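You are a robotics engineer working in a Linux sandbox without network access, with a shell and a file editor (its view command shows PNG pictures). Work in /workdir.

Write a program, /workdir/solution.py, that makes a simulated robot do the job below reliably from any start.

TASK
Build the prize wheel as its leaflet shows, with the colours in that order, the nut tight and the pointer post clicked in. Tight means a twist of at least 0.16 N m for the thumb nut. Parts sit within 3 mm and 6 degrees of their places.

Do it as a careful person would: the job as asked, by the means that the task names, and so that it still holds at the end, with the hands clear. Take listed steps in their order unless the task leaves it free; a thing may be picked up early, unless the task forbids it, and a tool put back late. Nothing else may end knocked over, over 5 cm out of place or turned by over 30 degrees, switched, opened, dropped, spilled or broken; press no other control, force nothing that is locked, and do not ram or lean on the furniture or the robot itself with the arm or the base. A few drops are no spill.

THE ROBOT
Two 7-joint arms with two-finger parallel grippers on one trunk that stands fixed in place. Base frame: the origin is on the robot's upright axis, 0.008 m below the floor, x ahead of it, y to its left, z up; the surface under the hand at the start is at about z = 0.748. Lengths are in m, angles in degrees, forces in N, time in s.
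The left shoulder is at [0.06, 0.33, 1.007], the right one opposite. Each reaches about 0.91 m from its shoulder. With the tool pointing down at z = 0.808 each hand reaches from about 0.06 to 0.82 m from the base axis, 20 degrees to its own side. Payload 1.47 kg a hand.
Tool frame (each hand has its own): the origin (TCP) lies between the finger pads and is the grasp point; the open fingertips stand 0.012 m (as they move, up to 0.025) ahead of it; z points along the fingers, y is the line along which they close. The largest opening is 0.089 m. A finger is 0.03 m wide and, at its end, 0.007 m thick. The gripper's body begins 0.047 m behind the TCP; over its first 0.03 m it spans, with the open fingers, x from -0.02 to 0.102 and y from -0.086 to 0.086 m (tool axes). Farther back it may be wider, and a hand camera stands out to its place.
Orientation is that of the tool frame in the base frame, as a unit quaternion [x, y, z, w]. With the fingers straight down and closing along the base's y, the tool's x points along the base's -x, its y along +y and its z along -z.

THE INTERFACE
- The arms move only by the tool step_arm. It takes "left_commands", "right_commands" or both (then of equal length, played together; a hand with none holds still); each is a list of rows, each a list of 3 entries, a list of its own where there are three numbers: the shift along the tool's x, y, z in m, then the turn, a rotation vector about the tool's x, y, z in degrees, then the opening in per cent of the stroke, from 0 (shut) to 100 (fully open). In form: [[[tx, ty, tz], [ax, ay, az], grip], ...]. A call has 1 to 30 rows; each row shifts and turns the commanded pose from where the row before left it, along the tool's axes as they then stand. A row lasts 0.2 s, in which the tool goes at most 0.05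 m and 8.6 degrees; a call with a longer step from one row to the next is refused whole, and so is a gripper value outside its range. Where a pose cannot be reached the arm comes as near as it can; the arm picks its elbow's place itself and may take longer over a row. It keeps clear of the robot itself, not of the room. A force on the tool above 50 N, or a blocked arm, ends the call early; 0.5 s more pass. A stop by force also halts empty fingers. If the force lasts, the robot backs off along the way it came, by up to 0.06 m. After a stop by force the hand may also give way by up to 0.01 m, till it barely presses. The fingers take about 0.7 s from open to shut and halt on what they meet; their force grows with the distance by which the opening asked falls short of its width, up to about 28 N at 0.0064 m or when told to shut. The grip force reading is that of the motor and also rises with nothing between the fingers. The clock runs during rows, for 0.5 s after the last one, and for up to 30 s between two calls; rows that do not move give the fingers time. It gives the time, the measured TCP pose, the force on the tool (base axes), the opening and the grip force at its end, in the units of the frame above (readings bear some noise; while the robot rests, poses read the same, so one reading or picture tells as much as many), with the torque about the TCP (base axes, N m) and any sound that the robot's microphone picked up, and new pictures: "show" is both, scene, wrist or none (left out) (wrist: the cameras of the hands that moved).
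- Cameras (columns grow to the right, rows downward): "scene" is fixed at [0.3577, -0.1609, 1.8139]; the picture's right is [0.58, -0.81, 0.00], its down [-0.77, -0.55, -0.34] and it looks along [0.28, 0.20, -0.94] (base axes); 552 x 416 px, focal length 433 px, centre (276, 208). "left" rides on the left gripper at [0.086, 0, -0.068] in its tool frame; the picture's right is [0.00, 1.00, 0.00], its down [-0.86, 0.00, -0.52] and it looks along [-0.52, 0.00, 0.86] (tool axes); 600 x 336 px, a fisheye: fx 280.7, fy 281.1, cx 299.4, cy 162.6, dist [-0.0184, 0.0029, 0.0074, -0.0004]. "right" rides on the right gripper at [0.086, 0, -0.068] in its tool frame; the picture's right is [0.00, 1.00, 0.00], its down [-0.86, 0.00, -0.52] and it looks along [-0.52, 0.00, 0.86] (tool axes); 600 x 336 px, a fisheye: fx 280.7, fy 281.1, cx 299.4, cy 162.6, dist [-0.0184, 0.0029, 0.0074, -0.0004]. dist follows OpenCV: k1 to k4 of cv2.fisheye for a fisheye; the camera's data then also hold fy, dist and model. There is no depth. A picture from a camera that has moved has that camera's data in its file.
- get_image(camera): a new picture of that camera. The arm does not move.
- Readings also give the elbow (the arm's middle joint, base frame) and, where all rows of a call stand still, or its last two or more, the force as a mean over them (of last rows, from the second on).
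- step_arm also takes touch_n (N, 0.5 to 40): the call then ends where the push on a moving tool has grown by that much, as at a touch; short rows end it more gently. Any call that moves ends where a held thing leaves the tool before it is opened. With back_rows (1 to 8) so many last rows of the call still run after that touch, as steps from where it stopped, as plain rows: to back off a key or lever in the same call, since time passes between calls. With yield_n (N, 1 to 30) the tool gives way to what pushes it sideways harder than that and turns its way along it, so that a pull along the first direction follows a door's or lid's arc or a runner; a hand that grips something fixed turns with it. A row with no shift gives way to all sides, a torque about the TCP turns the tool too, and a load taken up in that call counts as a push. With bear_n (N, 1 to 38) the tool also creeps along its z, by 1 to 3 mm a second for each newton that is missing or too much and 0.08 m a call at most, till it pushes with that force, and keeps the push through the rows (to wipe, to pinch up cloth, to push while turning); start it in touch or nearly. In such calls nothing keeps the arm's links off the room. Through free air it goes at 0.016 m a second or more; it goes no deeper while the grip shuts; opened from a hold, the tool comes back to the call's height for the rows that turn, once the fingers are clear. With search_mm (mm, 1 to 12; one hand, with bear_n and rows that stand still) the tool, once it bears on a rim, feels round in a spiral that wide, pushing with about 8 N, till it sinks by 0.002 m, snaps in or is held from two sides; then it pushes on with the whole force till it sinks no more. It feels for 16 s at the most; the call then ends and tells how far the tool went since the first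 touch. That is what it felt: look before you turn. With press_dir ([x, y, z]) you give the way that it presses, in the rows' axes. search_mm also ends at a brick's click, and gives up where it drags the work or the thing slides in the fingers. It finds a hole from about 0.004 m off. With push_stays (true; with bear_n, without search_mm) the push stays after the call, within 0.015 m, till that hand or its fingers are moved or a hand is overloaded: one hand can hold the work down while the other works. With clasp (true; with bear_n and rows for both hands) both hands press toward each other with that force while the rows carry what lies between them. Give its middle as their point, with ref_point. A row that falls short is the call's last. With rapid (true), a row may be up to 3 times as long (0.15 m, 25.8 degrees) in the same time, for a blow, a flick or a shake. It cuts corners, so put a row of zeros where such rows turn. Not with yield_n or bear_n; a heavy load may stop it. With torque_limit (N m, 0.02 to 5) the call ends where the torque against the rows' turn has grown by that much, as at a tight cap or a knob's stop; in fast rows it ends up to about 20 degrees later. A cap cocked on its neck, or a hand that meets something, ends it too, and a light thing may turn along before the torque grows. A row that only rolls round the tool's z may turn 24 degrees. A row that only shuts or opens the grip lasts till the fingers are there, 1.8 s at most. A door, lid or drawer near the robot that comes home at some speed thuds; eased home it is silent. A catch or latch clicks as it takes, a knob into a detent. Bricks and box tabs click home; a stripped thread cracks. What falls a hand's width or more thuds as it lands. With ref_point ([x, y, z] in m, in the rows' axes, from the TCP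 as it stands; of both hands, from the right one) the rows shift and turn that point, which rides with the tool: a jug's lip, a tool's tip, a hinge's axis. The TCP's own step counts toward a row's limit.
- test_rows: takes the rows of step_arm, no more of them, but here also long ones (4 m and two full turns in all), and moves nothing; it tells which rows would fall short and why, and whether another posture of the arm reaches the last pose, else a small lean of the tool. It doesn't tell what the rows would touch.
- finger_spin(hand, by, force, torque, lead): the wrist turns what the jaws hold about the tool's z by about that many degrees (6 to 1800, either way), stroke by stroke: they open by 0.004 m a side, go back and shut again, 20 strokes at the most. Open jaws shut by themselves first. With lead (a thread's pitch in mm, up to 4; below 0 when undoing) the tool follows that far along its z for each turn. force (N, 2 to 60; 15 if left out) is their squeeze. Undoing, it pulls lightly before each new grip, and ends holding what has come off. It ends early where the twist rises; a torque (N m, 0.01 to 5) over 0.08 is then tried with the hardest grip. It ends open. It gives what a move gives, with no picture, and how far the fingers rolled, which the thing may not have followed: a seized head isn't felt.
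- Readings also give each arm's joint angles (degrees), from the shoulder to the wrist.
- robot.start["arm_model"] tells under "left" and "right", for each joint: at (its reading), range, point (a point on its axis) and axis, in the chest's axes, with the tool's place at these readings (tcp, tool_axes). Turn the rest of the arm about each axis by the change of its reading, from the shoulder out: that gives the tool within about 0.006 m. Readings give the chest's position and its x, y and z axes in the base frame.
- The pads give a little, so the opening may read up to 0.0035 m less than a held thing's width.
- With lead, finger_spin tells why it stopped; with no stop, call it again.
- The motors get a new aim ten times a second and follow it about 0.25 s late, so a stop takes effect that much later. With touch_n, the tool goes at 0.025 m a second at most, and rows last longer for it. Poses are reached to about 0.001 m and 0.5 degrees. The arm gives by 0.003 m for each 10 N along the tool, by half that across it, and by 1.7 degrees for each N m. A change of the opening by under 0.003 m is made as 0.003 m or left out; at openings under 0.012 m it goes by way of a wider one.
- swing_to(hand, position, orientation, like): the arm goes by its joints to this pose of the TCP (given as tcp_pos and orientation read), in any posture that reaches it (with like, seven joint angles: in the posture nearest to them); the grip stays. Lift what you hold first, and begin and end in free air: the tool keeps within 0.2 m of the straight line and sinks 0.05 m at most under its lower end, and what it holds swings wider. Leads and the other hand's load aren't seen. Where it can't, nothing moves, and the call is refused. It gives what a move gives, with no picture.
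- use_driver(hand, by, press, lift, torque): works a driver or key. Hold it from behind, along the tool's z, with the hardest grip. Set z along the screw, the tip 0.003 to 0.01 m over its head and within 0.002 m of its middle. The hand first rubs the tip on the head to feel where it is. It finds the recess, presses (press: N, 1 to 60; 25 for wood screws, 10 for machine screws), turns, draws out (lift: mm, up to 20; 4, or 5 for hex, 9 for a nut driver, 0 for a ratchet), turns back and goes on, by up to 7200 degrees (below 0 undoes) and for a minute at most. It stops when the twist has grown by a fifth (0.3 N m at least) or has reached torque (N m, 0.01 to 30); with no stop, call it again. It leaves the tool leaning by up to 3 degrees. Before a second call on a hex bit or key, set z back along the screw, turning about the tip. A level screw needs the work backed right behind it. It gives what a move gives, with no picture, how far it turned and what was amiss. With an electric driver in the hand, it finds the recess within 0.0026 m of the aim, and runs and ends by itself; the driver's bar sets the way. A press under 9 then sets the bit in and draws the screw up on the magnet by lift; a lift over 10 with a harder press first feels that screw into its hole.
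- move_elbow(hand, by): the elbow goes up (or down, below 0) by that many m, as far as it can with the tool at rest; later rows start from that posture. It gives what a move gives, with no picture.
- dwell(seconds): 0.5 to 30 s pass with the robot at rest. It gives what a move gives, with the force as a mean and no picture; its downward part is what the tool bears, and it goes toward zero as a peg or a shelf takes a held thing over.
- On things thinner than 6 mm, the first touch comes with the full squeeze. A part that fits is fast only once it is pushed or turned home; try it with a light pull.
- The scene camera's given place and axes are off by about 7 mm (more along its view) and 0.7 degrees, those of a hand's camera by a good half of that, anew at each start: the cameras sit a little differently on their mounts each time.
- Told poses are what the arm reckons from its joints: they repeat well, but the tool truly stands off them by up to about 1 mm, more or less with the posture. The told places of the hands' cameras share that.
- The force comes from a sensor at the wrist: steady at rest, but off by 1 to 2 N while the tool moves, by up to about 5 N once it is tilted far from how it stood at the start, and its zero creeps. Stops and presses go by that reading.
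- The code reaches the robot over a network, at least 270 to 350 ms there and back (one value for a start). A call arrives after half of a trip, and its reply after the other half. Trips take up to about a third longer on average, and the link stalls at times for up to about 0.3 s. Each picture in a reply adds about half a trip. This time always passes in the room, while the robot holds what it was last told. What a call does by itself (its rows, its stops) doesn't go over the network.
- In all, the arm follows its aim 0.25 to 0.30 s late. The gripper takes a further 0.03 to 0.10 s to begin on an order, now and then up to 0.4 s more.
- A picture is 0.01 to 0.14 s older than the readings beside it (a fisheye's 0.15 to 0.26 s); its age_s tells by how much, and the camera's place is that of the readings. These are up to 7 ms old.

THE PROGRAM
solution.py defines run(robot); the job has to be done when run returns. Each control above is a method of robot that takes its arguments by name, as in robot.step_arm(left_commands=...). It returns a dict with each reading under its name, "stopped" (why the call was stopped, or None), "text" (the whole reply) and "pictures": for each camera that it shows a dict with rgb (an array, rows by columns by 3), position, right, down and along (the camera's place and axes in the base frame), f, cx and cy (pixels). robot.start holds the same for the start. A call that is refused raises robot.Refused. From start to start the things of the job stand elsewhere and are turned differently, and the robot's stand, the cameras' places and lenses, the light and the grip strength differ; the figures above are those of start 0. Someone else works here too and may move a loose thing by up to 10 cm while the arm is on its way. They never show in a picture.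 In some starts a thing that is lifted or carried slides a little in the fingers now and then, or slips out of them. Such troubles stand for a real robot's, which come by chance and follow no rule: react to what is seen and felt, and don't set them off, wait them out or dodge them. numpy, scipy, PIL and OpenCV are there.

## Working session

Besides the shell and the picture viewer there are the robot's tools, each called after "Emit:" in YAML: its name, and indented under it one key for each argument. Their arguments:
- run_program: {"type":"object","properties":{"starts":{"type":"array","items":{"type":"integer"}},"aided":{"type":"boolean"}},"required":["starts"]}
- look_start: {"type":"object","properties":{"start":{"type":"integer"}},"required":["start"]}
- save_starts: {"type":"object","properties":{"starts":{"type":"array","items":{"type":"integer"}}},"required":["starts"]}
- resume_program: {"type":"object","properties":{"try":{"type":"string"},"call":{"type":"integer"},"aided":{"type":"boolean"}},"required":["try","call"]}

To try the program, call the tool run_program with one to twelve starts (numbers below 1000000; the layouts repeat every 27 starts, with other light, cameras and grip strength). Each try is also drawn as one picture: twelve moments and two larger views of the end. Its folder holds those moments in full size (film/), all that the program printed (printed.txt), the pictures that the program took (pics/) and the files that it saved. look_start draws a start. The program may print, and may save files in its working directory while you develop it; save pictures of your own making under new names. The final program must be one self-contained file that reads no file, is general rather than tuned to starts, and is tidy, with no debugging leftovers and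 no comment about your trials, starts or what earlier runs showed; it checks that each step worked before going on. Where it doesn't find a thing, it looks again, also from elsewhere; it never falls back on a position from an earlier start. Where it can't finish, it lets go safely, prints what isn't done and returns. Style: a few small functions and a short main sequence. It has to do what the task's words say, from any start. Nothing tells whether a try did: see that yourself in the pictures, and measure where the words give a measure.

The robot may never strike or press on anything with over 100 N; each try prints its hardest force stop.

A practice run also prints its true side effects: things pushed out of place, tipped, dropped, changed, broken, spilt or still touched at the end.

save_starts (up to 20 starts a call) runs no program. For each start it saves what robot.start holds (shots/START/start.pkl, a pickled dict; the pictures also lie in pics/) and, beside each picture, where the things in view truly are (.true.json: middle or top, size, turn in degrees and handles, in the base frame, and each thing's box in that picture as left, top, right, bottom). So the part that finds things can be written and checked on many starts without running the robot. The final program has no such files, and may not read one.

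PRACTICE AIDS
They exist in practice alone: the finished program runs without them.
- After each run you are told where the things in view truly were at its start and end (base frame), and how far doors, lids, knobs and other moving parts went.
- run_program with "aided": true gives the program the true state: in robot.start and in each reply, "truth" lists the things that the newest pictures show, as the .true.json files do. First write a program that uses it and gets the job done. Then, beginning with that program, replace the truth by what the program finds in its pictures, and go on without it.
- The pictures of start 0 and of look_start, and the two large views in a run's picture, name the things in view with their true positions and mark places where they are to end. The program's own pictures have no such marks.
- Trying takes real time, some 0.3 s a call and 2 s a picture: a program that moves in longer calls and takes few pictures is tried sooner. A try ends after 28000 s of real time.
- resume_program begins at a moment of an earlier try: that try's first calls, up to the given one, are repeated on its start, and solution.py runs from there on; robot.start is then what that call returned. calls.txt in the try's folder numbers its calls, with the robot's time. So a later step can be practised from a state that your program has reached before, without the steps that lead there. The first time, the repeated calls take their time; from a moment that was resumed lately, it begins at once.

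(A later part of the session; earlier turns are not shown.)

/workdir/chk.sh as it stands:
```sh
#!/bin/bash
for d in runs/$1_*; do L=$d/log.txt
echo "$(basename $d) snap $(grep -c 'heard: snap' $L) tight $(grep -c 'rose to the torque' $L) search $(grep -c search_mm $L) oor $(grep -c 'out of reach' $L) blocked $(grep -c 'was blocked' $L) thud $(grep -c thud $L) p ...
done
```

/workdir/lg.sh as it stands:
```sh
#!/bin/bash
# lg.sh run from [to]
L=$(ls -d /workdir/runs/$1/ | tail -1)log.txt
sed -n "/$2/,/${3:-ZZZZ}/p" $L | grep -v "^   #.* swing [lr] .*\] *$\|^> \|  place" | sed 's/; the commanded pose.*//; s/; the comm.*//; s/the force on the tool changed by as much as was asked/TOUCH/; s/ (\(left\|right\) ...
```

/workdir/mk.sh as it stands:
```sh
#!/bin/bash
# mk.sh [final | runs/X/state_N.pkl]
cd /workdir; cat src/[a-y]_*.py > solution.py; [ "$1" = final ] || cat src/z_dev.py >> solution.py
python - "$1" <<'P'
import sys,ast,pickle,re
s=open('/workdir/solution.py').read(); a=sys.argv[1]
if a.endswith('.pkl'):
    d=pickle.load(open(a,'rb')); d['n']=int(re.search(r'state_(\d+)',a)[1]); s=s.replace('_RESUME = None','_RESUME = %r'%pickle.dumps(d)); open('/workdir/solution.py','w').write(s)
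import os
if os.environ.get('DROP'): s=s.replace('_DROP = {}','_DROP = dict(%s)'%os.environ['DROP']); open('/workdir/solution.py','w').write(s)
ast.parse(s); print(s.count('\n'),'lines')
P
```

Emit:
run_program:
  starts: [777270,45104,192950,191857,382812,157033,776682,823678,373188,33762,694843,109553]

```text
start 777270: the program ran to its end; ended at 987 s after 399 calls; force stops 0; side effects: none; picture: runs/058_start777270/film.png
truly, at the start (base frame, m): spindle foot middle [0.705, -0.079, 0.782], turned -94.0 degrees; thrust bearing middle [0.821, 0.014, 0.752], turned 86.0 degrees; ribbed disc middle [0.516, -0.311, 0.76], turned -33.0 degrees; red prize wedge middle [0.758, 0.334, 0.759], turned 176.0 degrees; yellow prize wedge middle [0.635, 0.239, 0.759], turned -90.0 degrees; blue prize wedge middle [0.448, -0.045, 0.759], turned 67.0 degrees; green prize wedge middle [0.416, 0.12, 0.759], turned -93.0 degrees; red prize wedge middle [0.716, 0.12, 0.759], turned 178.0 degrees; yellow prize wedge middle [0.599, 0.35, 0.759], turned -6.0 degrees; blue prize wedge middle [0.733, 0.215, 0.759], turned -95.0 degrees; green prize wedge middle [0.595, 0.129, 0.759], turned 61.0 degrees; hub cover middle [0.807, 0.123, 0.756], turned -174.0 degrees; red pointer middle [0.765, -0.352, 0.755], turned -36.0 degrees; thumb nut middle [0.859, 0.213, 0.755], turned 69.0 degrees; pointer post middle [0.802, -0.196, 0.785], turned -94.0 degrees
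truly, at the end (base frame, m): spindle foot middle [0.705, -0.079, 0.782], turned -94.0 degrees; ribbed disc middle [0.674, -0.077, 0.786], turned -4.0 degrees; red prize wedge middle [0.613, -0.073, 0.79], turned 86.0 degrees; yellow prize wedge middle [0.72, -0.036, 0.79], turned -49.0 degrees; blue prize wedge middle [0.679, -0.015, 0.79], turned -4.0 degrees; green prize wedge middle [0.715, -0.122, 0.79], turned -139.0 degrees; red prize wedge middle [0.735, -0.08, 0.79], turned -94.0 degrees; yellow prize wedge middle [0.629, -0.117, 0.79], turned 132.0 degrees; blue prize wedge middle [0.671, -0.138, 0.79], turned 177.0 degrees; green prize wedge middle [0.634, -0.031, 0.79], turned 41.0 degrees; hub cover middle [0.674, -0.076, 0.795], turned -178.0 degrees; red pointer middle [0.781, -0.084, 0.819], turned -94.0 degrees; thumb nut middle [0.674, -0.077, 0.813], turned -161.0 degrees; pointer post middle [0.801, -0.085, 0.79], turned -94.0 degrees; blue plug middle [0.463, 0.525, 0.753], turned 176.0 degrees; yellow plug middle [0.511, 0.59, 0.754], turned 176.0 degrees
calls 399 cpu 79

start 45104: the program ran to its end; ended at 996 s after 397 calls; force stops 0; side effects: none; picture: runs/058_start45104/film.png
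truly, at the start (base frame, m): spindle foot middle [0.676, -0.152, 0.783], turned -96.0 degrees; thrust bearing middle [0.794, -0.037, 0.753], turned -131.0 degrees; ribbed disc middle [0.562, -0.378, 0.761], turned -125.0 degrees; red prize wedge middle [0.368, 0.06, 0.76], turned -27.0 degrees; yellow prize wedge middle [0.495, 0.113, 0.76], turned -81.0 degrees; blue prize wedge middle [0.468, -0.111, 0.76], turned -110.0 degrees; green prize wedge middle [0.755, 0.288, 0.76], turned 151.0 degrees; red prize wedge middle [0.705, 0.031, 0.76], turned -87.0 degrees; yellow prize wedge middle [0.554, 0.216, 0.76], turned -96.0 degrees; blue prize wedge middle [0.69, 0.177, 0.76], turned -84.0 degrees; green prize wedge middle [0.597, 0.066, 0.76], turned 89.0 degrees; hub cover middle [0.855, 0.177, 0.757], turned -162.0 degrees; red pointer middle [0.757, -0.418, 0.756], turned -19.0 degrees; thumb nut middle [0.806, 0.105, 0.756], turned -32.0 degrees; pointer post middle [0.767, -0.273, 0.786], turned -96.0 degrees; blue plug middle [0.462, 0.462, 0.754], turned 174.0 degrees
truly, at the end (base frame, m): spindle foot middle [0.675, -0.152, 0.783], turned -96.0 degrees; ribbed disc middle [0.645, -0.148, 0.787], turned -97.0 degrees; red prize wedge middle [0.584, -0.141, 0.791], turned 83.0 degrees; yellow prize wedge middle [0.693, -0.111, 0.791], turned -52.0 degrees; blue prize wedge middle [0.653, -0.088, 0.791], turned -7.0 degrees; green prize wedge middle [0.682, -0.196, 0.791], turned -142.0 degrees; red prize wedge middle [0.706, -0.156, 0.791], turned -97.0 degrees; yellow prize wedge middle [0.597, -0.185, 0.791], turned 128.0 degrees; blue prize wedge middle [0.638, -0.209, 0.791], turned 173.0 degrees; green prize wedge middle [0.607, -0.1, 0.791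], turned 38.0 degrees; hub cover middle [0.645, -0.148, 0.796], turned -168.0 degrees; red pointer middle [0.751, -0.161, 0.82], turned -96.0 degrees; thumb nut middle [0.645, -0.149, 0.814], turned 95.0 degrees; pointer post middle [0.771, -0.163, 0.791], turned -96.0 degrees; blue plug middle [0.462, 0.462, 0.754], turned 174.0 degrees; yellow plug middle [0.513, 0.525, 0.755], turned 174.0 degrees
calls 397 cpu 81

start 192950: the program ran to its end; ended at 992 s after 403 calls; force stops 0; side effects: none; picture: runs/058_start192950/film.png
truly, at the start (base frame, m): spindle foot middle [0.634, -0.121, 0.775], turned -91.0 degrees; thrust bearing middle [0.442, -0.035, 0.745], turned 121.0 degrees; ribbed disc middle [0.455, -0.344, 0.754], turned 82.0 degrees; red prize wedge middle [0.362, 0.08, 0.753], turned -73.0 degrees; yellow prize wedge middle [0.54, 0.19, 0.753], turned -91.0 degrees; blue prize wedge middle [0.64, 0.168, 0.753], turned 96.0 degrees; green prize wedge middle [0.655, 0.268, 0.753], turned 89.0 degrees; red prize wedge middle [0.641, 0.066, 0.753], turned -78.0 degrees; yellow prize wedge middle [0.544, 0.285, 0.753], turned 82.0 degrees; blue prize wedge middle [0.835, 0.293, 0.753], turned 87.0 degrees; green prize wedge middle [0.519, 0.084, 0.753], turned 52.0 degrees; hub cover middle [0.737, 0.092, 0.749], turned 95.0 degrees; red pointer middle [0.703, -0.341, 0.748], turned -127.0 degrees; thumb nut middle [0.786, 0.207, 0.748], turned 136.0 degrees; pointer post middle [0.737, -0.233, 0.779], turned -91.0 degrees; blue plug middle [0.363, 0.47, 0.746], turned 179.0 degrees
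truly, at the end (base frame, m): spindle foot middle [0.634, -0.121, 0.775], turned -91.0 degrees; ribbed disc middle [0.604, -0.121, 0.78], turned 89.0 degrees; red prize wedge middle [0.544, -0.12, 0.784], turned 89.0 degrees; yellow prize wedge middle [0.647, -0.079, 0.784], turned -46.0 degrees; blue prize wedge middle [0.605, -0.061, 0.784], turned -1.0 degrees; green prize wedge middle [0.647, -0.165, 0.784], turned -136.0 degrees; red prize wedge middle [0.664, -0.122, 0.784], turned -91.0 degrees; yellow prize wedge middle [0.56, -0.163, 0.784], turned 134.0 degrees; blue prize wedge middle [0.603, -0.182, 0.784], turned 179.0 degrees; green prize wedge middle [0.562, -0.078, 0.784], turned 44.0 degrees; hub cover middle [0.604, -0.121, 0.788], turned 94.0 degrees; red pointer middle [0.71, -0.123, 0.812], turned -91.0 degrees; thumb nut middle [0.604, -0.121, 0.806], turned -87.0 degrees; pointer post middle [0.731, -0.123, 0.783], turned -91.0 degrees; blue plug middle [0.363, 0.47, 0.746], turned 179.0 degrees; yellow plug middle [0.408, 0.537, 0.747], turned 179.0 degrees
calls 403 cpu 80

start 191857: the program ran to its end; ended at 963 s after 385 calls; force stops 0; side effects: none; picture: runs/058_start191857/film.png
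truly, at the start (base frame, m): spindle foot middle [0.681, -0.033, 0.78], turned -84.0 degrees; thrust bearing middle [0.711, -0.159, 0.75], turned 17.0 degrees; ribbed disc middle [0.548, -0.276, 0.759], turned 98.0 degrees; red prize wedge middle [0.675, 0.218, 0.758], turned 22.0 degrees; yellow prize wedge middle [0.516, 0.264, 0.758], turned -88.0 degrees; blue prize wedge middle [0.551, 0.131, 0.758], turned 114.0 degrees; green prize wedge middle [0.624, 0.363, 0.758], turned 76.0 degrees; red prize wedge middle [0.661, 0.11, 0.758], turned -81.0 degrees; yellow prize wedge middle [0.396, 0.345, 0.758], turned 115.0 degrees; blue prize wedge middle [0.751, 0.363, 0.758], turned -168.0 degrees; green prize wedge middle [0.456, -0.056, 0.758], turned 11.0 degrees; hub cover middle [0.77, 0.12, 0.754], turned 113.0 degrees; red pointer middle [0.923, -0.344, 0.753], turned 175.0 degrees; thumb nut middle [0.755, 0.285, 0.753], turned 102.0 degrees; pointer post middle [0.796, -0.132, 0.784], turned -84.0 degrees; blue plug middle [0.341, 0.522, 0.751], turned -174.0 degrees
truly, at the end (base frame, m): spindle foot middle [0.681, -0.033, 0.78], turned -84.0 degrees; ribbed disc middle [0.65, -0.036, 0.785], turned 95.0 degrees; red prize wedge middle [0.589, -0.041, 0.789], turned 95.0 degrees; yellow prize wedge middle [0.69, 0.011, 0.789], turned -40.0 degrees; blue prize wedge middle [0.645, 0.025, 0.789], turned 5.0 degrees; green prize wedge middle [0.697, -0.076, 0.789], turned -130.0 degrees; red prize wedge middle [0.71, -0.031, 0.789], turned -85.0 degrees; yellow prize wedge middle [0.61, -0.083, 0.789], turned 139.0 degrees; blue prize wedge middle [0.654, -0.098, 0.789], turned -176.0 degrees; green prize wedge middle [0.602, 0.003, 0.789], turned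 50.0 degrees; hub cover middle [0.65, -0.036, 0.793], turned 111.0 degrees; red pointer middle [0.756, -0.026, 0.817], turned -84.0 degrees; thumb nut middle [0.65, -0.036, 0.811], turned -111.0 degrees; pointer post middle [0.777, -0.023, 0.788], turned -84.0 degrees; blue plug middle [0.341, 0.522, 0.751], turned -174.0 degrees; red plug middle [0.429, 0.535, 0.752], turned -174.0 degrees
calls 385 cpu 81

start 382812: the program ran to its end; ended at 1071 s after 441 calls; force stops 0; side effects: none; picture: runs/058_start382812/film.png
truly, at the start (base frame, m): spindle foot middle [0.672, -0.053, 0.77], turned -84.0 degrees; thrust bearing middle [0.77, 0.231, 0.74], turned -84.0 degrees; ribbed disc middle [0.594, -0.31, 0.748], turned 164.0 degrees; red prize wedge middle [0.663, 0.177, 0.747], turned 96.0 degrees; yellow prize wedge middle [0.81, 0.359, 0.747], turned 24.0 degrees; blue prize wedge middle [0.41, 0.262, 0.747], turned -56.0 degrees; green prize wedge middle [0.648, 0.391, 0.747], turned 47.0 degrees; red prize wedge middle [0.671, 0.091, 0.747], turned -77.0 degrees; yellow prize wedge middle [0.533, 0.317, 0.747], turned -13.0 degrees; blue prize wedge middle [0.659, 0.272, 0.747], turned -98.0 degrees; green prize wedge middle [0.461, -0.002, 0.747], turned -140.0 degrees; hub cover middle [0.756, 0.14, 0.744], turned 98.0 degrees; red pointer middle [0.818, -0.287, 0.743], turned -157.0 degrees; thumb nut middle [0.552, 0.062, 0.743], turned 51.0 degrees; pointer post middle [0.786, -0.152, 0.773], turned -84.0 degrees; blue plug middle [0.333, 0.502, 0.741], turned -174.0 degrees
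truly, at the end (base frame, m): spindle foot middle [0.671, -0.054, 0.77], turned -84.0 degrees; ribbed disc middle [0.641, -0.057, 0.774], turned -173.0 degrees; red prize wedge middle [0.581, -0.064, 0.778], turned 97.0 degrees; yellow prize wedge middle [0.604, -0.104, 0.778], turned 142.0 degrees; blue prize wedge middle [0.648, -0.116, 0.778], turned -173.0 degrees; green prize wedge middle [0.689, -0.094, 0.778], turned -129.0 degrees; red prize wedge middle [0.702, -0.049, 0.778], turned -83.0 degrees; yellow prize wedge middle [0.679, -0.008, 0.778], turned -38.0 degrees; blue prize wedge middle [0.634, 0.003, 0.778], turned 7.0 degrees; green prize wedge middle [0.594, -0.019, 0.778], turned 52.0 degrees; hub cover middle [0.641, -0.056, 0.783], turned 104.0 degrees; red pointer middle [0.747, -0.046, 0.807], turned -84.0 degrees; thumb nut middle [0.641, -0.057, 0.801], turned -124.0 degrees; pointer post middle [0.767, -0.044, 0.777], turned -84.0 degrees; blue plug middle [0.333, 0.502, 0.741], turned -174.0 degrees; red plug middle [0.421, 0.516, 0.741], turned -174.0 degrees
calls 441 cpu 83

start 157033: the program ran to its end; ended at 1046 s after 426 calls; force stops 0; side effects: none; picture: runs/058_start157033/film.png
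truly, at the start (base frame, m): spindle foot middle [0.665, -0.13, 0.772], turned -90.0 degrees; thrust bearing middle [0.777, -0.001, 0.742], turned -116.0 degrees; ribbed disc middle [0.601, -0.361, 0.751], turned -84.0 degrees; red prize wedge middle [0.678, 0.1, 0.75], turned 90.0 degrees; yellow prize wedge middle [0.612, 0.285, 0.75], turned -178.0 degrees; blue prize wedge middle [0.512, 0.012, 0.75], turned -102.0 degrees; green prize wedge middle [0.724, 0.276, 0.75], turned 96.0 degrees; red prize wedge middle [0.644, 0.013, 0.75], turned -99.0 degrees; yellow prize wedge middle [0.393, 0.28, 0.75], turned -96.0 degrees; blue prize wedge middle [0.574, 0.171, 0.75], turned -76.0 degrees; green prize wedge middle [0.428, 0.122, 0.75], turned -65.0 degrees; hub cover middle [0.771, 0.147, 0.746], turned -26.0 degrees; red pointer middle [0.758, -0.417, 0.745], turned -160.0 degrees; thumb nut middle [0.85, 0.174, 0.745], turned 71.0 degrees; pointer post middle [0.771, -0.239, 0.776], turned -90.0 degrees; blue plug middle [0.38, 0.455, 0.743], turned -180.0 degrees
truly, at the end (base frame, m): spindle foot middle [0.586, -0.136, 0.772], turned -89.0 degrees; ribbed disc middle [0.555, -0.137, 0.777], turned -90.0 degrees; red prize wedge middle [0.495, -0.137, 0.781], turned 90.0 degrees; yellow prize wedge middle [0.599, -0.094, 0.781], turned -45.0 degrees; blue prize wedge middle [0.556, -0.076, 0.781], turned 0.0 degrees; green prize wedge middle [0.598, -0.18, 0.781], turned -135.0 degrees; red prize wedge middle [0.616, -0.137, 0.781], turned -90.0 degrees; yellow prize wedge middle [0.512, -0.18, 0.781], turned 135.0 degrees; blue prize wedge middle [0.555, -0.198, 0.781], turned 180.0 degrees; green prize wedge middle [0.513, -0.094, 0.781], turned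 45.0 degrees; hub cover middle [0.556, -0.137, 0.785], turned -26.0 degrees; red pointer middle [0.662, -0.135, 0.81], turned -90.0 degrees; thumb nut middle [0.555, -0.137, 0.803], turned 172.0 degrees; pointer post middle [0.682, -0.135, 0.78], turned -89.0 degrees; blue plug middle [0.38, 0.455, 0.743], turned -180.0 degrees; yellow plug middle [0.424, 0.523, 0.744], turned -180.0 degrees
# 38 Mishap: the views of the right camera do not agree
calls 426 cpu 110

start 776682: the program ran to its end; ended at 992 s after 394 calls; force stops 0; side effects: none; picture: runs/058_start776682/film.png
truly, at the start (base frame, m): spindle foot middle [0.635, -0.168, 0.766], turned -93.0 degrees; thrust bearing middle [0.659, 0.04, 0.736], turned -163.0 degrees; ribbed disc middle [0.428, -0.408, 0.745], turned -92.0 degrees; red prize wedge middle [0.542, -0.011, 0.744], turned -103.0 degrees; yellow prize wedge middle [0.371, -0.028, 0.744], turned -106.0 degrees; blue prize wedge middle [0.444, 0.114, 0.744], turned 175.0 degrees; green prize wedge middle [0.761, 0.287, 0.744], turned 53.0 degrees; red prize wedge middle [0.872, 0.159, 0.744], turned 175.0 degrees; yellow prize wedge middle [0.561, 0.188, 0.744], turned 85.0 degrees; blue prize wedge middle [0.687, 0.162, 0.744], turned -111.0 degrees; green prize wedge middle [0.383, 0.247, 0.744], turned 73.0 degrees; hub cover middle [0.738, -0.039, 0.74], turned -18.0 degrees; red pointer middle [0.723, -0.459, 0.739], turned -22.0 degrees; thumb nut middle [0.661, -0.032, 0.739], turned 179.0 degrees; pointer post middle [0.734, -0.283, 0.77], turned -93.0 degrees; red plug middle [0.47, 0.432, 0.738], turned 177.0 degrees
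truly, at the end (base frame, m): spindle foot middle [0.634, -0.168, 0.766], turned -93.0 degrees; ribbed disc middle [0.604, -0.166, 0.771], turned -91.0 degrees; red prize wedge middle [0.664, -0.168, 0.775], turned -91.0 degrees; yellow prize wedge middle [0.648, -0.123, 0.775], turned -46.0 degrees; blue prize wedge middle [0.605, -0.105, 0.775], turned -1.0 degrees; green prize wedge middle [0.647, -0.21, 0.775], turned -137.0 degrees; red prize wedge middle [0.544, -0.165, 0.775], turned 88.0 degrees; yellow prize wedge middle [0.56, -0.208, 0.775], turned 133.0 degrees; blue prize wedge middle [0.603, -0.227, 0.775], turned 179.0 degrees; green prize wedge middle [0.563, -0.122, 0.775], turned 44.0 degrees; hub cover middle [0.604, -0.166, 0.779], turned -20.0 degrees; red pointer middle [0.711, -0.172, 0.803], turned -92.0 degrees; thumb nut middle [0.604, -0.166, 0.797], turned -59.0 degrees; pointer post middle [0.731, -0.172, 0.774], turned -93.0 degrees; yellow plug middle [0.429, 0.498, 0.738], turned 177.0 degrees; blue plug middle [0.382, 0.432, 0.737], turned 177.0 degrees
calls 394 cpu 80

start 823678: the program ran to its end; ended at 1001 s after 401 calls; force stops 0; side effects: none; picture: runs/058_start823678/film.png
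truly, at the start (base frame, m): spindle foot middle [0.682, 0.06, 0.765], turned -88.0 degrees; thrust bearing middle [0.784, 0.169, 0.735], turned 91.0 degrees; ribbed disc middle [0.545, -0.173, 0.744], turned 170.0 degrees; red prize wedge middle [0.687, 0.29, 0.743], turned 92.0 degrees; yellow prize wedge middle [0.541, 0.361, 0.743], turned -97.0 degrees; blue prize wedge middle [0.485, 0.094, 0.743], turned 58.0 degrees; green prize wedge middle [0.65, 0.504, 0.743], turned 54.0 degrees; red prize wedge middle [0.693, 0.203, 0.743], turned -84.0 degrees; yellow prize wedge middle [0.543, 0.463, 0.743], turned -176.0 degrees; blue prize wedge middle [0.728, 0.378, 0.743], turned -81.0 degrees; green prize wedge middle [0.569, 0.24, 0.743], turned 93.0 degrees; hub cover middle [0.779, 0.256, 0.739], turned 103.0 degrees; red pointer middle [0.884, -0.193, 0.738], turned -158.0 degrees; thumb nut middle [0.491, 0.187, 0.738], turned -55.0 degrees; pointer post middle [0.791, -0.046, 0.769], turned -88.0 degrees; lane divider middle [0.673, -0.352, 0.762], turned -88.0 degrees
truly, at the end (base frame, m): spindle foot middle [0.681, 0.06, 0.765], turned -88.0 degrees; ribbed disc middle [0.651, 0.059, 0.77], turned -178.0 degrees; red prize wedge middle [0.591, 0.056, 0.774], turned 92.0 degrees; yellow prize wedge middle [0.692, 0.103, 0.774], turned -43.0 degrees; blue prize wedge middle [0.648, 0.12, 0.774], turned 2.0 degrees; green prize wedge middle [0.696, 0.018, 0.774], turned -133.0 degrees; red prize wedge middle [0.711, 0.061, 0.774], turned -88.0 degrees; yellow prize wedge middle [0.61, 0.014, 0.774], turned 138.0 degrees; blue prize wedge middle [0.654, -0.003, 0.774], turned -178.0 degrees; green prize wedge middle [0.606, 0.1, 0.774], turned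 47.0 degrees; hub cover middle [0.651, 0.059, 0.778], turned 105.0 degrees; red pointer middle [0.758, 0.062, 0.802], turned -89.0 degrees; thumb nut middle [0.651, 0.059, 0.796], turned 87.0 degrees; pointer post middle [0.778, 0.063, 0.773], turned -88.0 degrees; blue plug middle [0.377, 0.635, 0.736], turned -178.0 degrees; red plug middle [0.464, 0.643, 0.737], turned -178.0 degrees
# 288 Mishap: the fingers missed the nut
calls 401 cpu 86

start 373188: the program ran to its end; ended at 1063 s after 442 calls; force stops 0; side effects: none; picture: runs/058_start373188/film.png
truly, at the start (base frame, m): spindle foot middle [0.705, -0.079, 0.772], turned -94.0 degrees; thrust bearing middle [0.821, 0.014, 0.742], turned 86.0 degrees; ribbed disc middle [0.516, -0.311, 0.75], turned -33.0 degrees; red prize wedge middle [0.758, 0.334, 0.749], turned 176.0 degrees; yellow prize wedge middle [0.635, 0.239, 0.749], turned -90.0 degrees; blue prize wedge middle [0.448, -0.045, 0.749], turned 67.0 degrees; green prize wedge middle [0.416, 0.12, 0.749], turned -93.0 degrees; red prize wedge middle [0.716, 0.12, 0.749], turned 178.0 degrees; yellow prize wedge middle [0.599, 0.35, 0.749], turned -6.0 degrees; blue prize wedge middle [0.733, 0.215, 0.749], turned -95.0 degrees; green prize wedge middle [0.595, 0.129, 0.749], turned 61.0 degrees; hub cover middle [0.807, 0.123, 0.746], turned -174.0 degrees; red pointer middle [0.765, -0.352, 0.745], turned -36.0 degrees; thumb nut middle [0.859, 0.213, 0.745], turned 69.0 degrees; pointer post middle [0.802, -0.196, 0.775], turned -94.0 degrees
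truly, at the end (base frame, m): spindle foot middle [0.705, -0.079, 0.772], turned -94.0 degrees; ribbed disc middle [0.674, -0.077, 0.776], turned -4.0 degrees; red prize wedge middle [0.614, -0.073, 0.78], turned 86.0 degrees; yellow prize wedge middle [0.721, -0.036, 0.78], turned -49.0 degrees; blue prize wedge middle [0.678, -0.016, 0.78], turned -4.0 degrees; green prize wedge middle [0.715, -0.122, 0.78], turned -139.0 degrees; red prize wedge middle [0.735, -0.081, 0.78], turned -94.0 degrees; yellow prize wedge middle [0.629, -0.117, 0.78], turned 132.0 degrees; blue prize wedge middle [0.67, -0.138, 0.78], turned 176.0 degrees; green prize wedge middle [0.635, -0.031, 0.78], turned 41.0 degrees; hub cover middle [0.674, -0.076, 0.785], turned -172.0 degrees; red pointer middle [0.781, -0.084, 0.809], turned -94.0 degrees; thumb nut middle [0.674, -0.077, 0.803], turned -153.0 degrees; pointer post middle [0.801, -0.086, 0.779], turned -94.0 degrees; blue plug middle [0.463, 0.525, 0.743], turned 176.0 degrees; yellow plug middle [0.511, 0.59, 0.744], turned 176.0 degrees
# 123 Mishap: the fingers missed the red wedge
calls 442 cpu 90

start 33762: the program ran to its end; ended at 1187 s after 485 calls; force stops 0; side effects: none; picture: runs/058_start33762/film.png
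truly, at the start (base frame, m): spindle foot middle [0.649, 0.085, 0.785], turned -87.0 degrees; thrust bearing middle [0.753, 0.227, 0.755], turned 2.0 degrees; ribbed disc middle [0.518, -0.143, 0.763], turned 13.0 degrees; red prize wedge middle [0.643, 0.368, 0.762], turned 63.0 degrees; yellow prize wedge middle [0.499, 0.346, 0.762], turned -66.0 degrees; blue prize wedge middle [0.506, 0.226, 0.762], turned 83.0 degrees; green prize wedge middle [0.636, 0.49, 0.762], turned 101.0 degrees; red prize wedge middle [0.638, 0.231, 0.762], turned -100.0 degrees; yellow prize wedge middle [0.531, 0.47, 0.762], turned 93.0 degrees; blue prize wedge middle [0.34, 0.458, 0.762], turned -142.0 degrees; green prize wedge middle [0.467, 0.123, 0.762], turned 96.0 degrees; hub cover middle [0.905, 0.406, 0.759], turned 48.0 degrees; red pointer middle [0.88, -0.207, 0.758], turned -13.0 degrees; thumb nut middle [0.754, 0.37, 0.758], turned 125.0 degrees; pointer post middle [0.759, -0.02, 0.788], turned -87.0 degrees; red plug middle [0.428, 0.666, 0.756], turned -177.0 degrees
truly, at the end (base frame, m): spindle foot middle [0.649, 0.085, 0.785], turned -88.0 degrees; ribbed disc middle [0.618, 0.084, 0.789], turned 3.0 degrees; red prize wedge middle [0.558, 0.081, 0.793], turned 93.0 degrees; yellow prize wedge middle [0.659, 0.128, 0.793], turned -42.0 degrees; blue prize wedge middle [0.615, 0.144, 0.793], turned 3.0 degrees; green prize wedge middle [0.663, 0.043, 0.793], turned -132.0 degrees; red prize wedge middle [0.68, 0.086, 0.793], turned -87.0 degrees; yellow prize wedge middle [0.577, 0.038, 0.793], turned 138.0 degrees; blue prize wedge middle [0.621, 0.024, 0.793], turned -177.0 degrees; green prize wedge middle [0.573, 0.125, 0.793], turned 47.0 degrees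; hub cover middle [0.619, 0.084, 0.798], turned 50.0 degrees; red pointer middle [0.725, 0.088, 0.822], turned -88.0 degrees; thumb nut middle [0.619, 0.084, 0.816], turned -117.0 degrees; pointer post middle [0.745, 0.089, 0.792], turned -88.0 degrees; blue plug middle [0.34, 0.658, 0.756], turned -177.0 degrees; red plug middle [0.428, 0.666, 0.756], turned -177.0 degrees
Mishap: the bearing slipped out
# 121 Mishap: the fingers missed the bearing
# 274 Mishap: the fingers missed the yellow wedge
calls 485 cpu 101

start 694843: the program ran to its end; ended at 1088 s after 441 calls; force stops 0; side effects: none; picture: runs/058_start694843/film.png
truly, at the start (base frame, m): spindle foot middle [0.63, -0.162, 0.771], turned -91.0 degrees; thrust bearing middle [0.749, 0.161, 0.741], turned -10.0 degrees; ribbed disc middle [0.488, -0.377, 0.75], turned -12.0 degrees; red prize wedge middle [0.65, 0.068, 0.749], turned 89.0 degrees; yellow prize wedge middle [0.541, 0.145, 0.749], turned -88.0 degrees; blue prize wedge middle [0.398, -0.156, 0.749], turned -23.0 degrees; green prize wedge middle [0.709, 0.294, 0.749], turned -118.0 degrees; red prize wedge middle [0.667, -0.023, 0.749], turned -102.0 degrees; yellow prize wedge middle [0.417, 0.23, 0.749], turned -131.0 degrees; blue prize wedge middle [0.657, 0.185, 0.749], turned -102.0 degrees; green prize wedge middle [0.391, 0.015, 0.749], turned 139.0 degrees; hub cover middle [0.739, 0.07, 0.745], turned 84.0 degrees; red pointer middle [0.651, -0.356, 0.744], turned 13.0 degrees; thumb nut middle [0.869, 0.132, 0.744], turned -13.0 degrees; pointer post middle [0.732, -0.274, 0.775], turned -91.0 degrees; lane divider middle [0.596, -0.572, 0.768], turned -91.0 degrees
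truly, at the end (base frame, m): spindle foot middle [0.63, -0.162, 0.771], turned -91.0 degrees; ribbed disc middle [0.6, -0.161, 0.776], turned -1.0 degrees; red prize wedge middle [0.54, -0.16, 0.78], turned 89.0 degrees; yellow prize wedge middle [0.645, -0.118, 0.78], turned -46.0 degrees; blue prize wedge middle [0.602, -0.1, 0.78], turned -1.0 degrees; green prize wedge middle [0.643, -0.205, 0.78], turned -136.0 degrees; red prize wedge middle [0.662, -0.162, 0.78], turned -91.0 degrees; yellow prize wedge middle [0.557, -0.203, 0.78], turned 134.0 degrees; blue prize wedge middle [0.599, -0.221, 0.78], turned 179.0 degrees; green prize wedge middle [0.558, -0.118, 0.78], turned 44.0 degrees; hub cover middle [0.6, -0.161, 0.784], turned 83.0 degrees; red pointer middle [0.706, -0.163, 0.808], turned -92.0 degrees; thumb nut middle [0.6, -0.161, 0.802], turned 124.0 degrees; pointer post middle [0.727, -0.164, 0.779], turned -91.0 degrees; yellow plug middle [0.407, 0.498, 0.743], turned 179.0 degrees; blue plug middle [0.362, 0.431, 0.742], turned 179.0 degrees
# 183 Mishap: the fingers missed the green wedge
# 278 Mishap: the green wedge slipped out
calls 441 cpu 100

start 109553: the program ran to its end; ended at 1020 s after 415 calls; force stops 0; side effects: none; picture: runs/058_start109553/film.png
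truly, at the start (base frame, m): spindle foot middle [0.676, -0.152, 0.776], turned -96.0 degrees; thrust bearing middle [0.794, -0.037, 0.746], turned -131.0 degrees; ribbed disc middle [0.562, -0.378, 0.755], turned -125.0 degrees; red prize wedge middle [0.368, 0.06, 0.754], turned -27.0 degrees; yellow prize wedge middle [0.495, 0.113, 0.754], turned -81.0 degrees; blue prize wedge middle [0.468, -0.111, 0.754], turned -110.0 degrees; green prize wedge middle [0.755, 0.288, 0.754], turned 151.0 degrees; red prize wedge middle [0.705, 0.031, 0.754], turned -87.0 degrees; yellow prize wedge middle [0.554, 0.216, 0.754], turned -96.0 degrees; blue prize wedge middle [0.69, 0.177, 0.754], turned -84.0 degrees; green prize wedge middle [0.597, 0.066, 0.754], turned 89.0 degrees; hub cover middle [0.855, 0.177, 0.75], turned -162.0 degrees; red pointer middle [0.757, -0.418, 0.749], turned -19.0 degrees; thumb nut middle [0.806, 0.105, 0.749], turned -32.0 degrees; pointer post middle [0.767, -0.273, 0.78], turned -96.0 degrees; blue lead middle [0.485, 0.675, 0.744]
truly, at the end (base frame, m): spindle foot middle [0.675, -0.152, 0.776], turned -96.0 degrees; ribbed disc middle [0.645, -0.149, 0.781], turned -96.0 degrees; red prize wedge middle [0.585, -0.142, 0.785], turned 84.0 degrees; yellow prize wedge middle [0.692, -0.11, 0.785], turned -51.0 degrees; blue prize wedge middle [0.652, -0.089, 0.785], turned -6.0 degrees; green prize wedge middle [0.684, -0.196, 0.785], turned -141.0 degrees; red prize wedge middle [0.706, -0.156, 0.785], turned -96.0 degrees; yellow prize wedge middle [0.598, -0.187, 0.785], turned 129.0 degrees; blue prize wedge middle [0.639, -0.209, 0.785], turned 174.0 degrees; green prize wedge middle [0.607, -0.102, 0.785], turned 39.0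 degrees; hub cover middle [0.645, -0.148, 0.789], turned -168.0 degrees; red pointer middle [0.751, -0.16, 0.813], turned -96.0 degrees; thumb nut middle [0.645, -0.149, 0.807], turned 95.0 degrees; pointer post middle [0.771, -0.163, 0.784], turned -96.0 degrees; blue plug middle [0.462, 0.462, 0.747], turned 174.0 degrees; yellow plug middle [0.513, 0.525, 0.748], turned 174.0 degrees
# 176 Mishap: the green wedge slipped out
calls 415 cpu 88
```

```bash
cd /workdir && ./mk.sh final; ./chk.sh 058 | cut -c1-200
```

```text
1351 lines
058_start109553 snap 1 tight 1 search 2 oor 0 blocked 0 thud 0 peg 0 |  0.8 [-0.8 -0.2 0. ] [-0. -0.9 0. ] at [ 770.  | 20 32 
058_start157033 snap 1 tight 1 search 1 oor 0 blocked 0 thud 0 peg 0 |  0.72 [-0.4 0.5 -0.2] [ 0. -1. -0.] at [ 680.1 -1 | 20 32 
058_start191857 snap 1 tight 1 search 1 oor 0 blocked 0 thud 0 peg 0 |  0.8 [ 0.2 -0.8 -0.1] [ 0. -0.5 -0. ] at [775.2 - | 20 32 
058_start192950 snap 1 tight 1 search 4 oor 0 blocked 0 thud 0 peg 0 |  0.75 [-0.5 -0.2 0.2] [-0. -1.1 -0. ] at [ 728.1 | 20 32 
058_start33762 snap 1 tight 1 search 5 oor 0 blocked 0 thud 0 peg 0 |  0.81 [ 1.1 0.4 -0.2] [ 0. -0.8 0. ] at [744.  | 20 32 
058_start373188 snap 1 tight 1 search 2 oor 0 blocked 0 thud 0 peg 0 |  0.73 [ 0.3 -0.1 0.1] [ 0. -0.8 -0. ] at [799.8  | 20 
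058_start382812 snap 1 tight 1 search 4 oor 0 blocked 0 thud 0 peg 0 |  0.71 [-0.1 0.8 -0.1] [ 0. -1. -0.] at [766.2 -42 | 20 32 
058_start45104 snap 1 tight 1 search 2 oor 0 blocked 0 thud 0 peg 0 |  0.69 [-0.2 -0.5 0.2] [-0. -1.2 -0. ] at [ 768.8 | 20 32 
058_start694843 snap 1 tight 1 search 2 oor 0 blocked 0 thud 0 peg 0 |  0.78 [ 0.1 -0.4 -0.1] [ 0. -0.8 -0. ] at [ 726.5 | 4 20 32 
058_start776682 snap 1 tight 1 search 3 oor 0 blocked 0 thud 0 peg 0 |  0.79 [ 0.2 -0.2 -0.1] [ 0. -0.8 -0. ] at [ 730.6 | 20 32 
058_start777270 snap 1 tight 1 search 3 oor 0 blocked 0 thud 0 peg 0 |  0.65 [ 0. -0.2 0.1] [-0. -0.6 0. ] at [799.3  | 4 search 20 
058_start823678 snap 1 tight 1 search 3 oor 0 blocked 0 thud 0 peg 0 |  0.79 [ 0.7 -0.1 0.7] [ 0. -0.6 0. ] at [777.1  | 4 search 20 
```

```bash
cd /workdir && cat runs/058_start33762/printed.txt; W=150 ./lg.sh "058_start33762" "assemble bearing" "assemble disc" | grep -v "< best_grasp" | head -60
```

```text
Mishap: the bearing slipped out
# 121 Mishap: the fingers missed the bearing
# 274 Mishap: the fingers missed the yellow wedge
calls 485 cpu 101
# 87 225.4 l 2 show: wrist [752.5 227.5 860.9] F [-0.2, -0.6, 0.0] Tz 0.01 w 88.8 
 fit bearing 1 0.7 [ 0.4 -0.1 0. ] [0. 0. 0.] at [752.4 227.2 750.1] 0.0 
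< locate bearing True
# 88 229.3 l 14 touch_n: 6 [751.8 227.6 792.2] F [-0.3, -0.7, -0.3] Tz 0.0 w 54.0 
# 89 231.2 l 5 touch_n: 5 [752.9 227.3 775.8] F [0.3, -0.8, 0.3] Tz 0.0 w 54.0 
# 90 233.1 l 1 [752.7 227.4 775.6] F [0.5, -0.8, -0.1] Tz 0.0 w 40.0 
# 91 234.9 l 5 touch_n: 7 [752.7 227.5 793.4] F [0.1, -0.6, -0.7] Tz 0.02 w 40.0 
< fetch bearing foot 9.8 (left, 270, 0) cpu 0.6
# 95 240.4 l 2 show: wrist [618.6 84.4 867.2] F [0.0, -0.6, -0.5] Tz 0.01 w 40.0 
 fit bearing 1 0.68 [-0.8 -0.6 -0. ] [-0. -0. 0.] at [617.7 85.1 841.7] 2.3 
 fit foot 1 0.66 [-0. -0.1 0. ] [0. 0. 0.6] at [618.2 83.6 750.1] 3.2 
# 96 242.1 l 3 touch_n: 5 [619.1 82.9 854. ] F [0.2, -0.7, -0.6] Tz 0.01 w 40.0 
# 97 245.3 l 30 touch_n: 3 [619.5 83. 833.4] F [-0.1, -0.5, 0.1] Tz 0.01 w 40.0 [row 12: TOUCH
# 98 249.4 l 10 bear_n: 4, search_mm: 3 [618. 83.7 833.4] F [1.6, -0.3, 0.8] Tz 0.01 w 40.0 [went: [-0.0012, 0.0007, 0.0], row 10: it sank and bears a
# 99 250.8 l 23 touch_n: 3 [618.1 83.9 832.2] F [2.0, -1.1, -1.3] Tz 0.01 w 40.0 [row 3: TOUCH
# 100 254.8 l 10 bear_n: 4, search_mm: 4 [618.5 83.8 804.3] F [2.3, -0.9, 0.0] Tz 0.02 w 8.0 [row 10: the held thing left the tool
# 101 256.0 l 1 [617.4 83.5 804.1] F [0.0, -0.7, 0.0] Tz 0.01 w 19.6 
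# 102 257.9 l 5 [618.2 84.2 863.8] F [0.2, -0.5, -0.3] Tz 0.02 w 19.6 
# 103 259.3 l 1 [618.3 84.1 863.8] F [0.1, -0.5, -0.1] Tz 0.02 w 88.4 
# 105 262.9 l 2 show: wrist [591.5 95.5 950.3] F [0.0, -0.5, 0.0] Tz 0.05 w 88.4 
 fit foot 1 0.82 [-0.5 0.2 0. ] [ 0. 0. -0.4] at [617.7 83.8 750.1] 2.8 
# 107 265.6 l 2 show: wrist [572.8 55.8 950.3] F [-0.1, -0.4, 0.1] Tz 0.06 w 88.4 
# 109 268.4 l 2 show: wrist [609.3 137.8 950.5] F [0.0, -0.8, 0.0] Tz 0.07 w 88.4 
 FIND bearing True shape 1 [805.2 144.5 16.1] 3 lean 38 [(0.73, 1, 19), (0.73, 1, 19), (0.71, 1, 19), (0.51, 1, 19)]
< relay_grasp bearing 70.2 (right, 0, 30) cpu 0.1
# 118 287.6 r 2 show: wrist [766.9 125.8 858.4] F [-0.1, 0.3, -0.8] Tz -0.07 w 88.8 
 fit bearing 1 0.22 [ 5.7 -0.1 0. ] [-0. 0. 0.] at [810. 144.6 769.4] 2.9 
< locate bearing True
# 119 289.8 r 6 touch_n: 6 [792.9 134.3 847.9] F [-0.3, 0.3, -0.4] Tz -0.07 w 46.4 
# 120 293.5 r 14 touch_n: 5 [792.6 134.3 791.9] F [-0.5, 0.3, -0.6] Tz -0.09 w 46.4 
# 121 295.0 r 1 [792.8 133.9 791.6] F [-0.3, 0.2, -0.7] Tz -0.07 w 0.0 
! TROUBLE take_hold bearing the fingers missed the bearing
# 122 296.4 r 1 [792.8 133.9 791.7] F [-0.5, 0.1, -0.8] Tz -0.06 w 12.0 
# 123 298.2 r 4 [792.7 134.1 851.5] F [0.0, 0.3, -0.5] Tz -0.05 w 12.0 
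# 124 299.9 r 1 [792.9 134. 851.6] F [0.1, 0.0, -0.5] Tz -0.01 w 88.8 
# 132 315.3 l 2 show: wrist [590.8 96. 951.1] F [0.1, -0.5, -0.3] Tz 0.04 w 88.4 
 fit foot 1 0.83 [ 0.3 -1. 0. ] [0. 0. 0.] at [618.1 82.8 750.1] 2.8 
# 134 318.2 l 2 show: wrist [690.7 128.3 950.1] F [-0.1, -0.5, -0.1] Tz 0.06 w 88.4 
# 136 322.6 l 2 show: wrist [712.8 215.7 950.6] F [0.0, -0.6, 0.1] Tz 0.06 w 88.4 
 FIND bearing True shape 0 [617.4 83.2 16.1] 0 lean 2 [(0.79, 0, 16), (0.74, 0, 17), (0.74, 0, 17), (0.72, 0, 17)]
< relay_grasp bearing 3.4 (left, -45, 0) cpu 0.3
# 138 330.6 l 2 show: wrist [619.1 84.7 877. ] F [0.3, -0.5, 0.0] Tz 0.01 w 88.4 
 fit bearing 1 0.71 [0.9 0.1 0. ] [ 0. -0. 0.] at [618.3 83.3 766.2] -0.0 
< locate bearing True
# 139 334.0 l 12 touch_n: 6 [620.2 84.8 818.1] F [0.4, -0.6, 0.1] Tz 0.0 w 61.6 
# 140 336.3 l 7 touch_n: 5 [619.8 84.9 792. ] F [0.4, -0.6, 0.1] Tz 0.01 w 61.6 
# 141 337.8 l 1 [619.5 84.7 792.4] F [-0.2, -0.9, 0.3] Tz 0.02 w 38.8 
# 142 342.2 l 18 touch_n: 7 [620.1 86. 860.2] F [0.2, -0.4, -0.6] Tz 0.0 w 38.8 
# 146 349.3 l 15 touch_n: 3 [500.6 10.6 776.9] F [0.4, -0.5, 0.4] Tz 0.01 w 37.2 [row 12: TOUCH
# 147 350.6 l 1 [500.6 10.6 776.8] F [0.5, -0.7, 0.1] Tz 0.0 w 49.6 
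# 148 352.3 l 4 [500.5 10.5 831.3] F [0.4, -0.6, 0.0] Tz 0.01 w 49.6 
# 150 355.7 l 2 show: wrist [501.2 10.5 861.4] F [0.1, -0.6, 0.1] Tz 0.0 w 88.8 
 fit bearing 1 0.6 [ 0.7 -0.8 0. ] [0. 0. 0.] at [498.8 11.3 750.1] 0.0 
< locate bearing True
# 151 359.6 l 14 touch_n: 6 [499.7 11.3 793.3] F [0.4, -0.5, 0.2] Tz 0.01 w 54.0 
# 152 361.4 l 5 touch_n: 5 [500.1 11.3 775.3] F [0.5, -0.5, 0.0] Tz 0.01 w 54.0 
# 153 363.0 l 1 [500. 11.4 775.5] F [0.4, -0.6, 0.3] Tz 0.01 w 37.2 
# 154 364.9 l 5 touch_n: 7 [500. 11.5 793.4] F [0.7, -0.4, -0.6] Tz 0.01 w 37.2 
< fetch bearing foot 2.9 (left, -45, 0) cpu 1.6
# 158 369.9 l 2 show: wrist [619.6 82.5 867.4] F [0.4, -0.7, -0.3] Tz 0.01 w 37.2 
```

```bash
cd /workdir && ./mk.sh final && python lint.py; wc -l solution.py; diff -r src src_bak7 && echo same
```

```text
1351 lines
unused set()
long []
1351 solution.py
same
```

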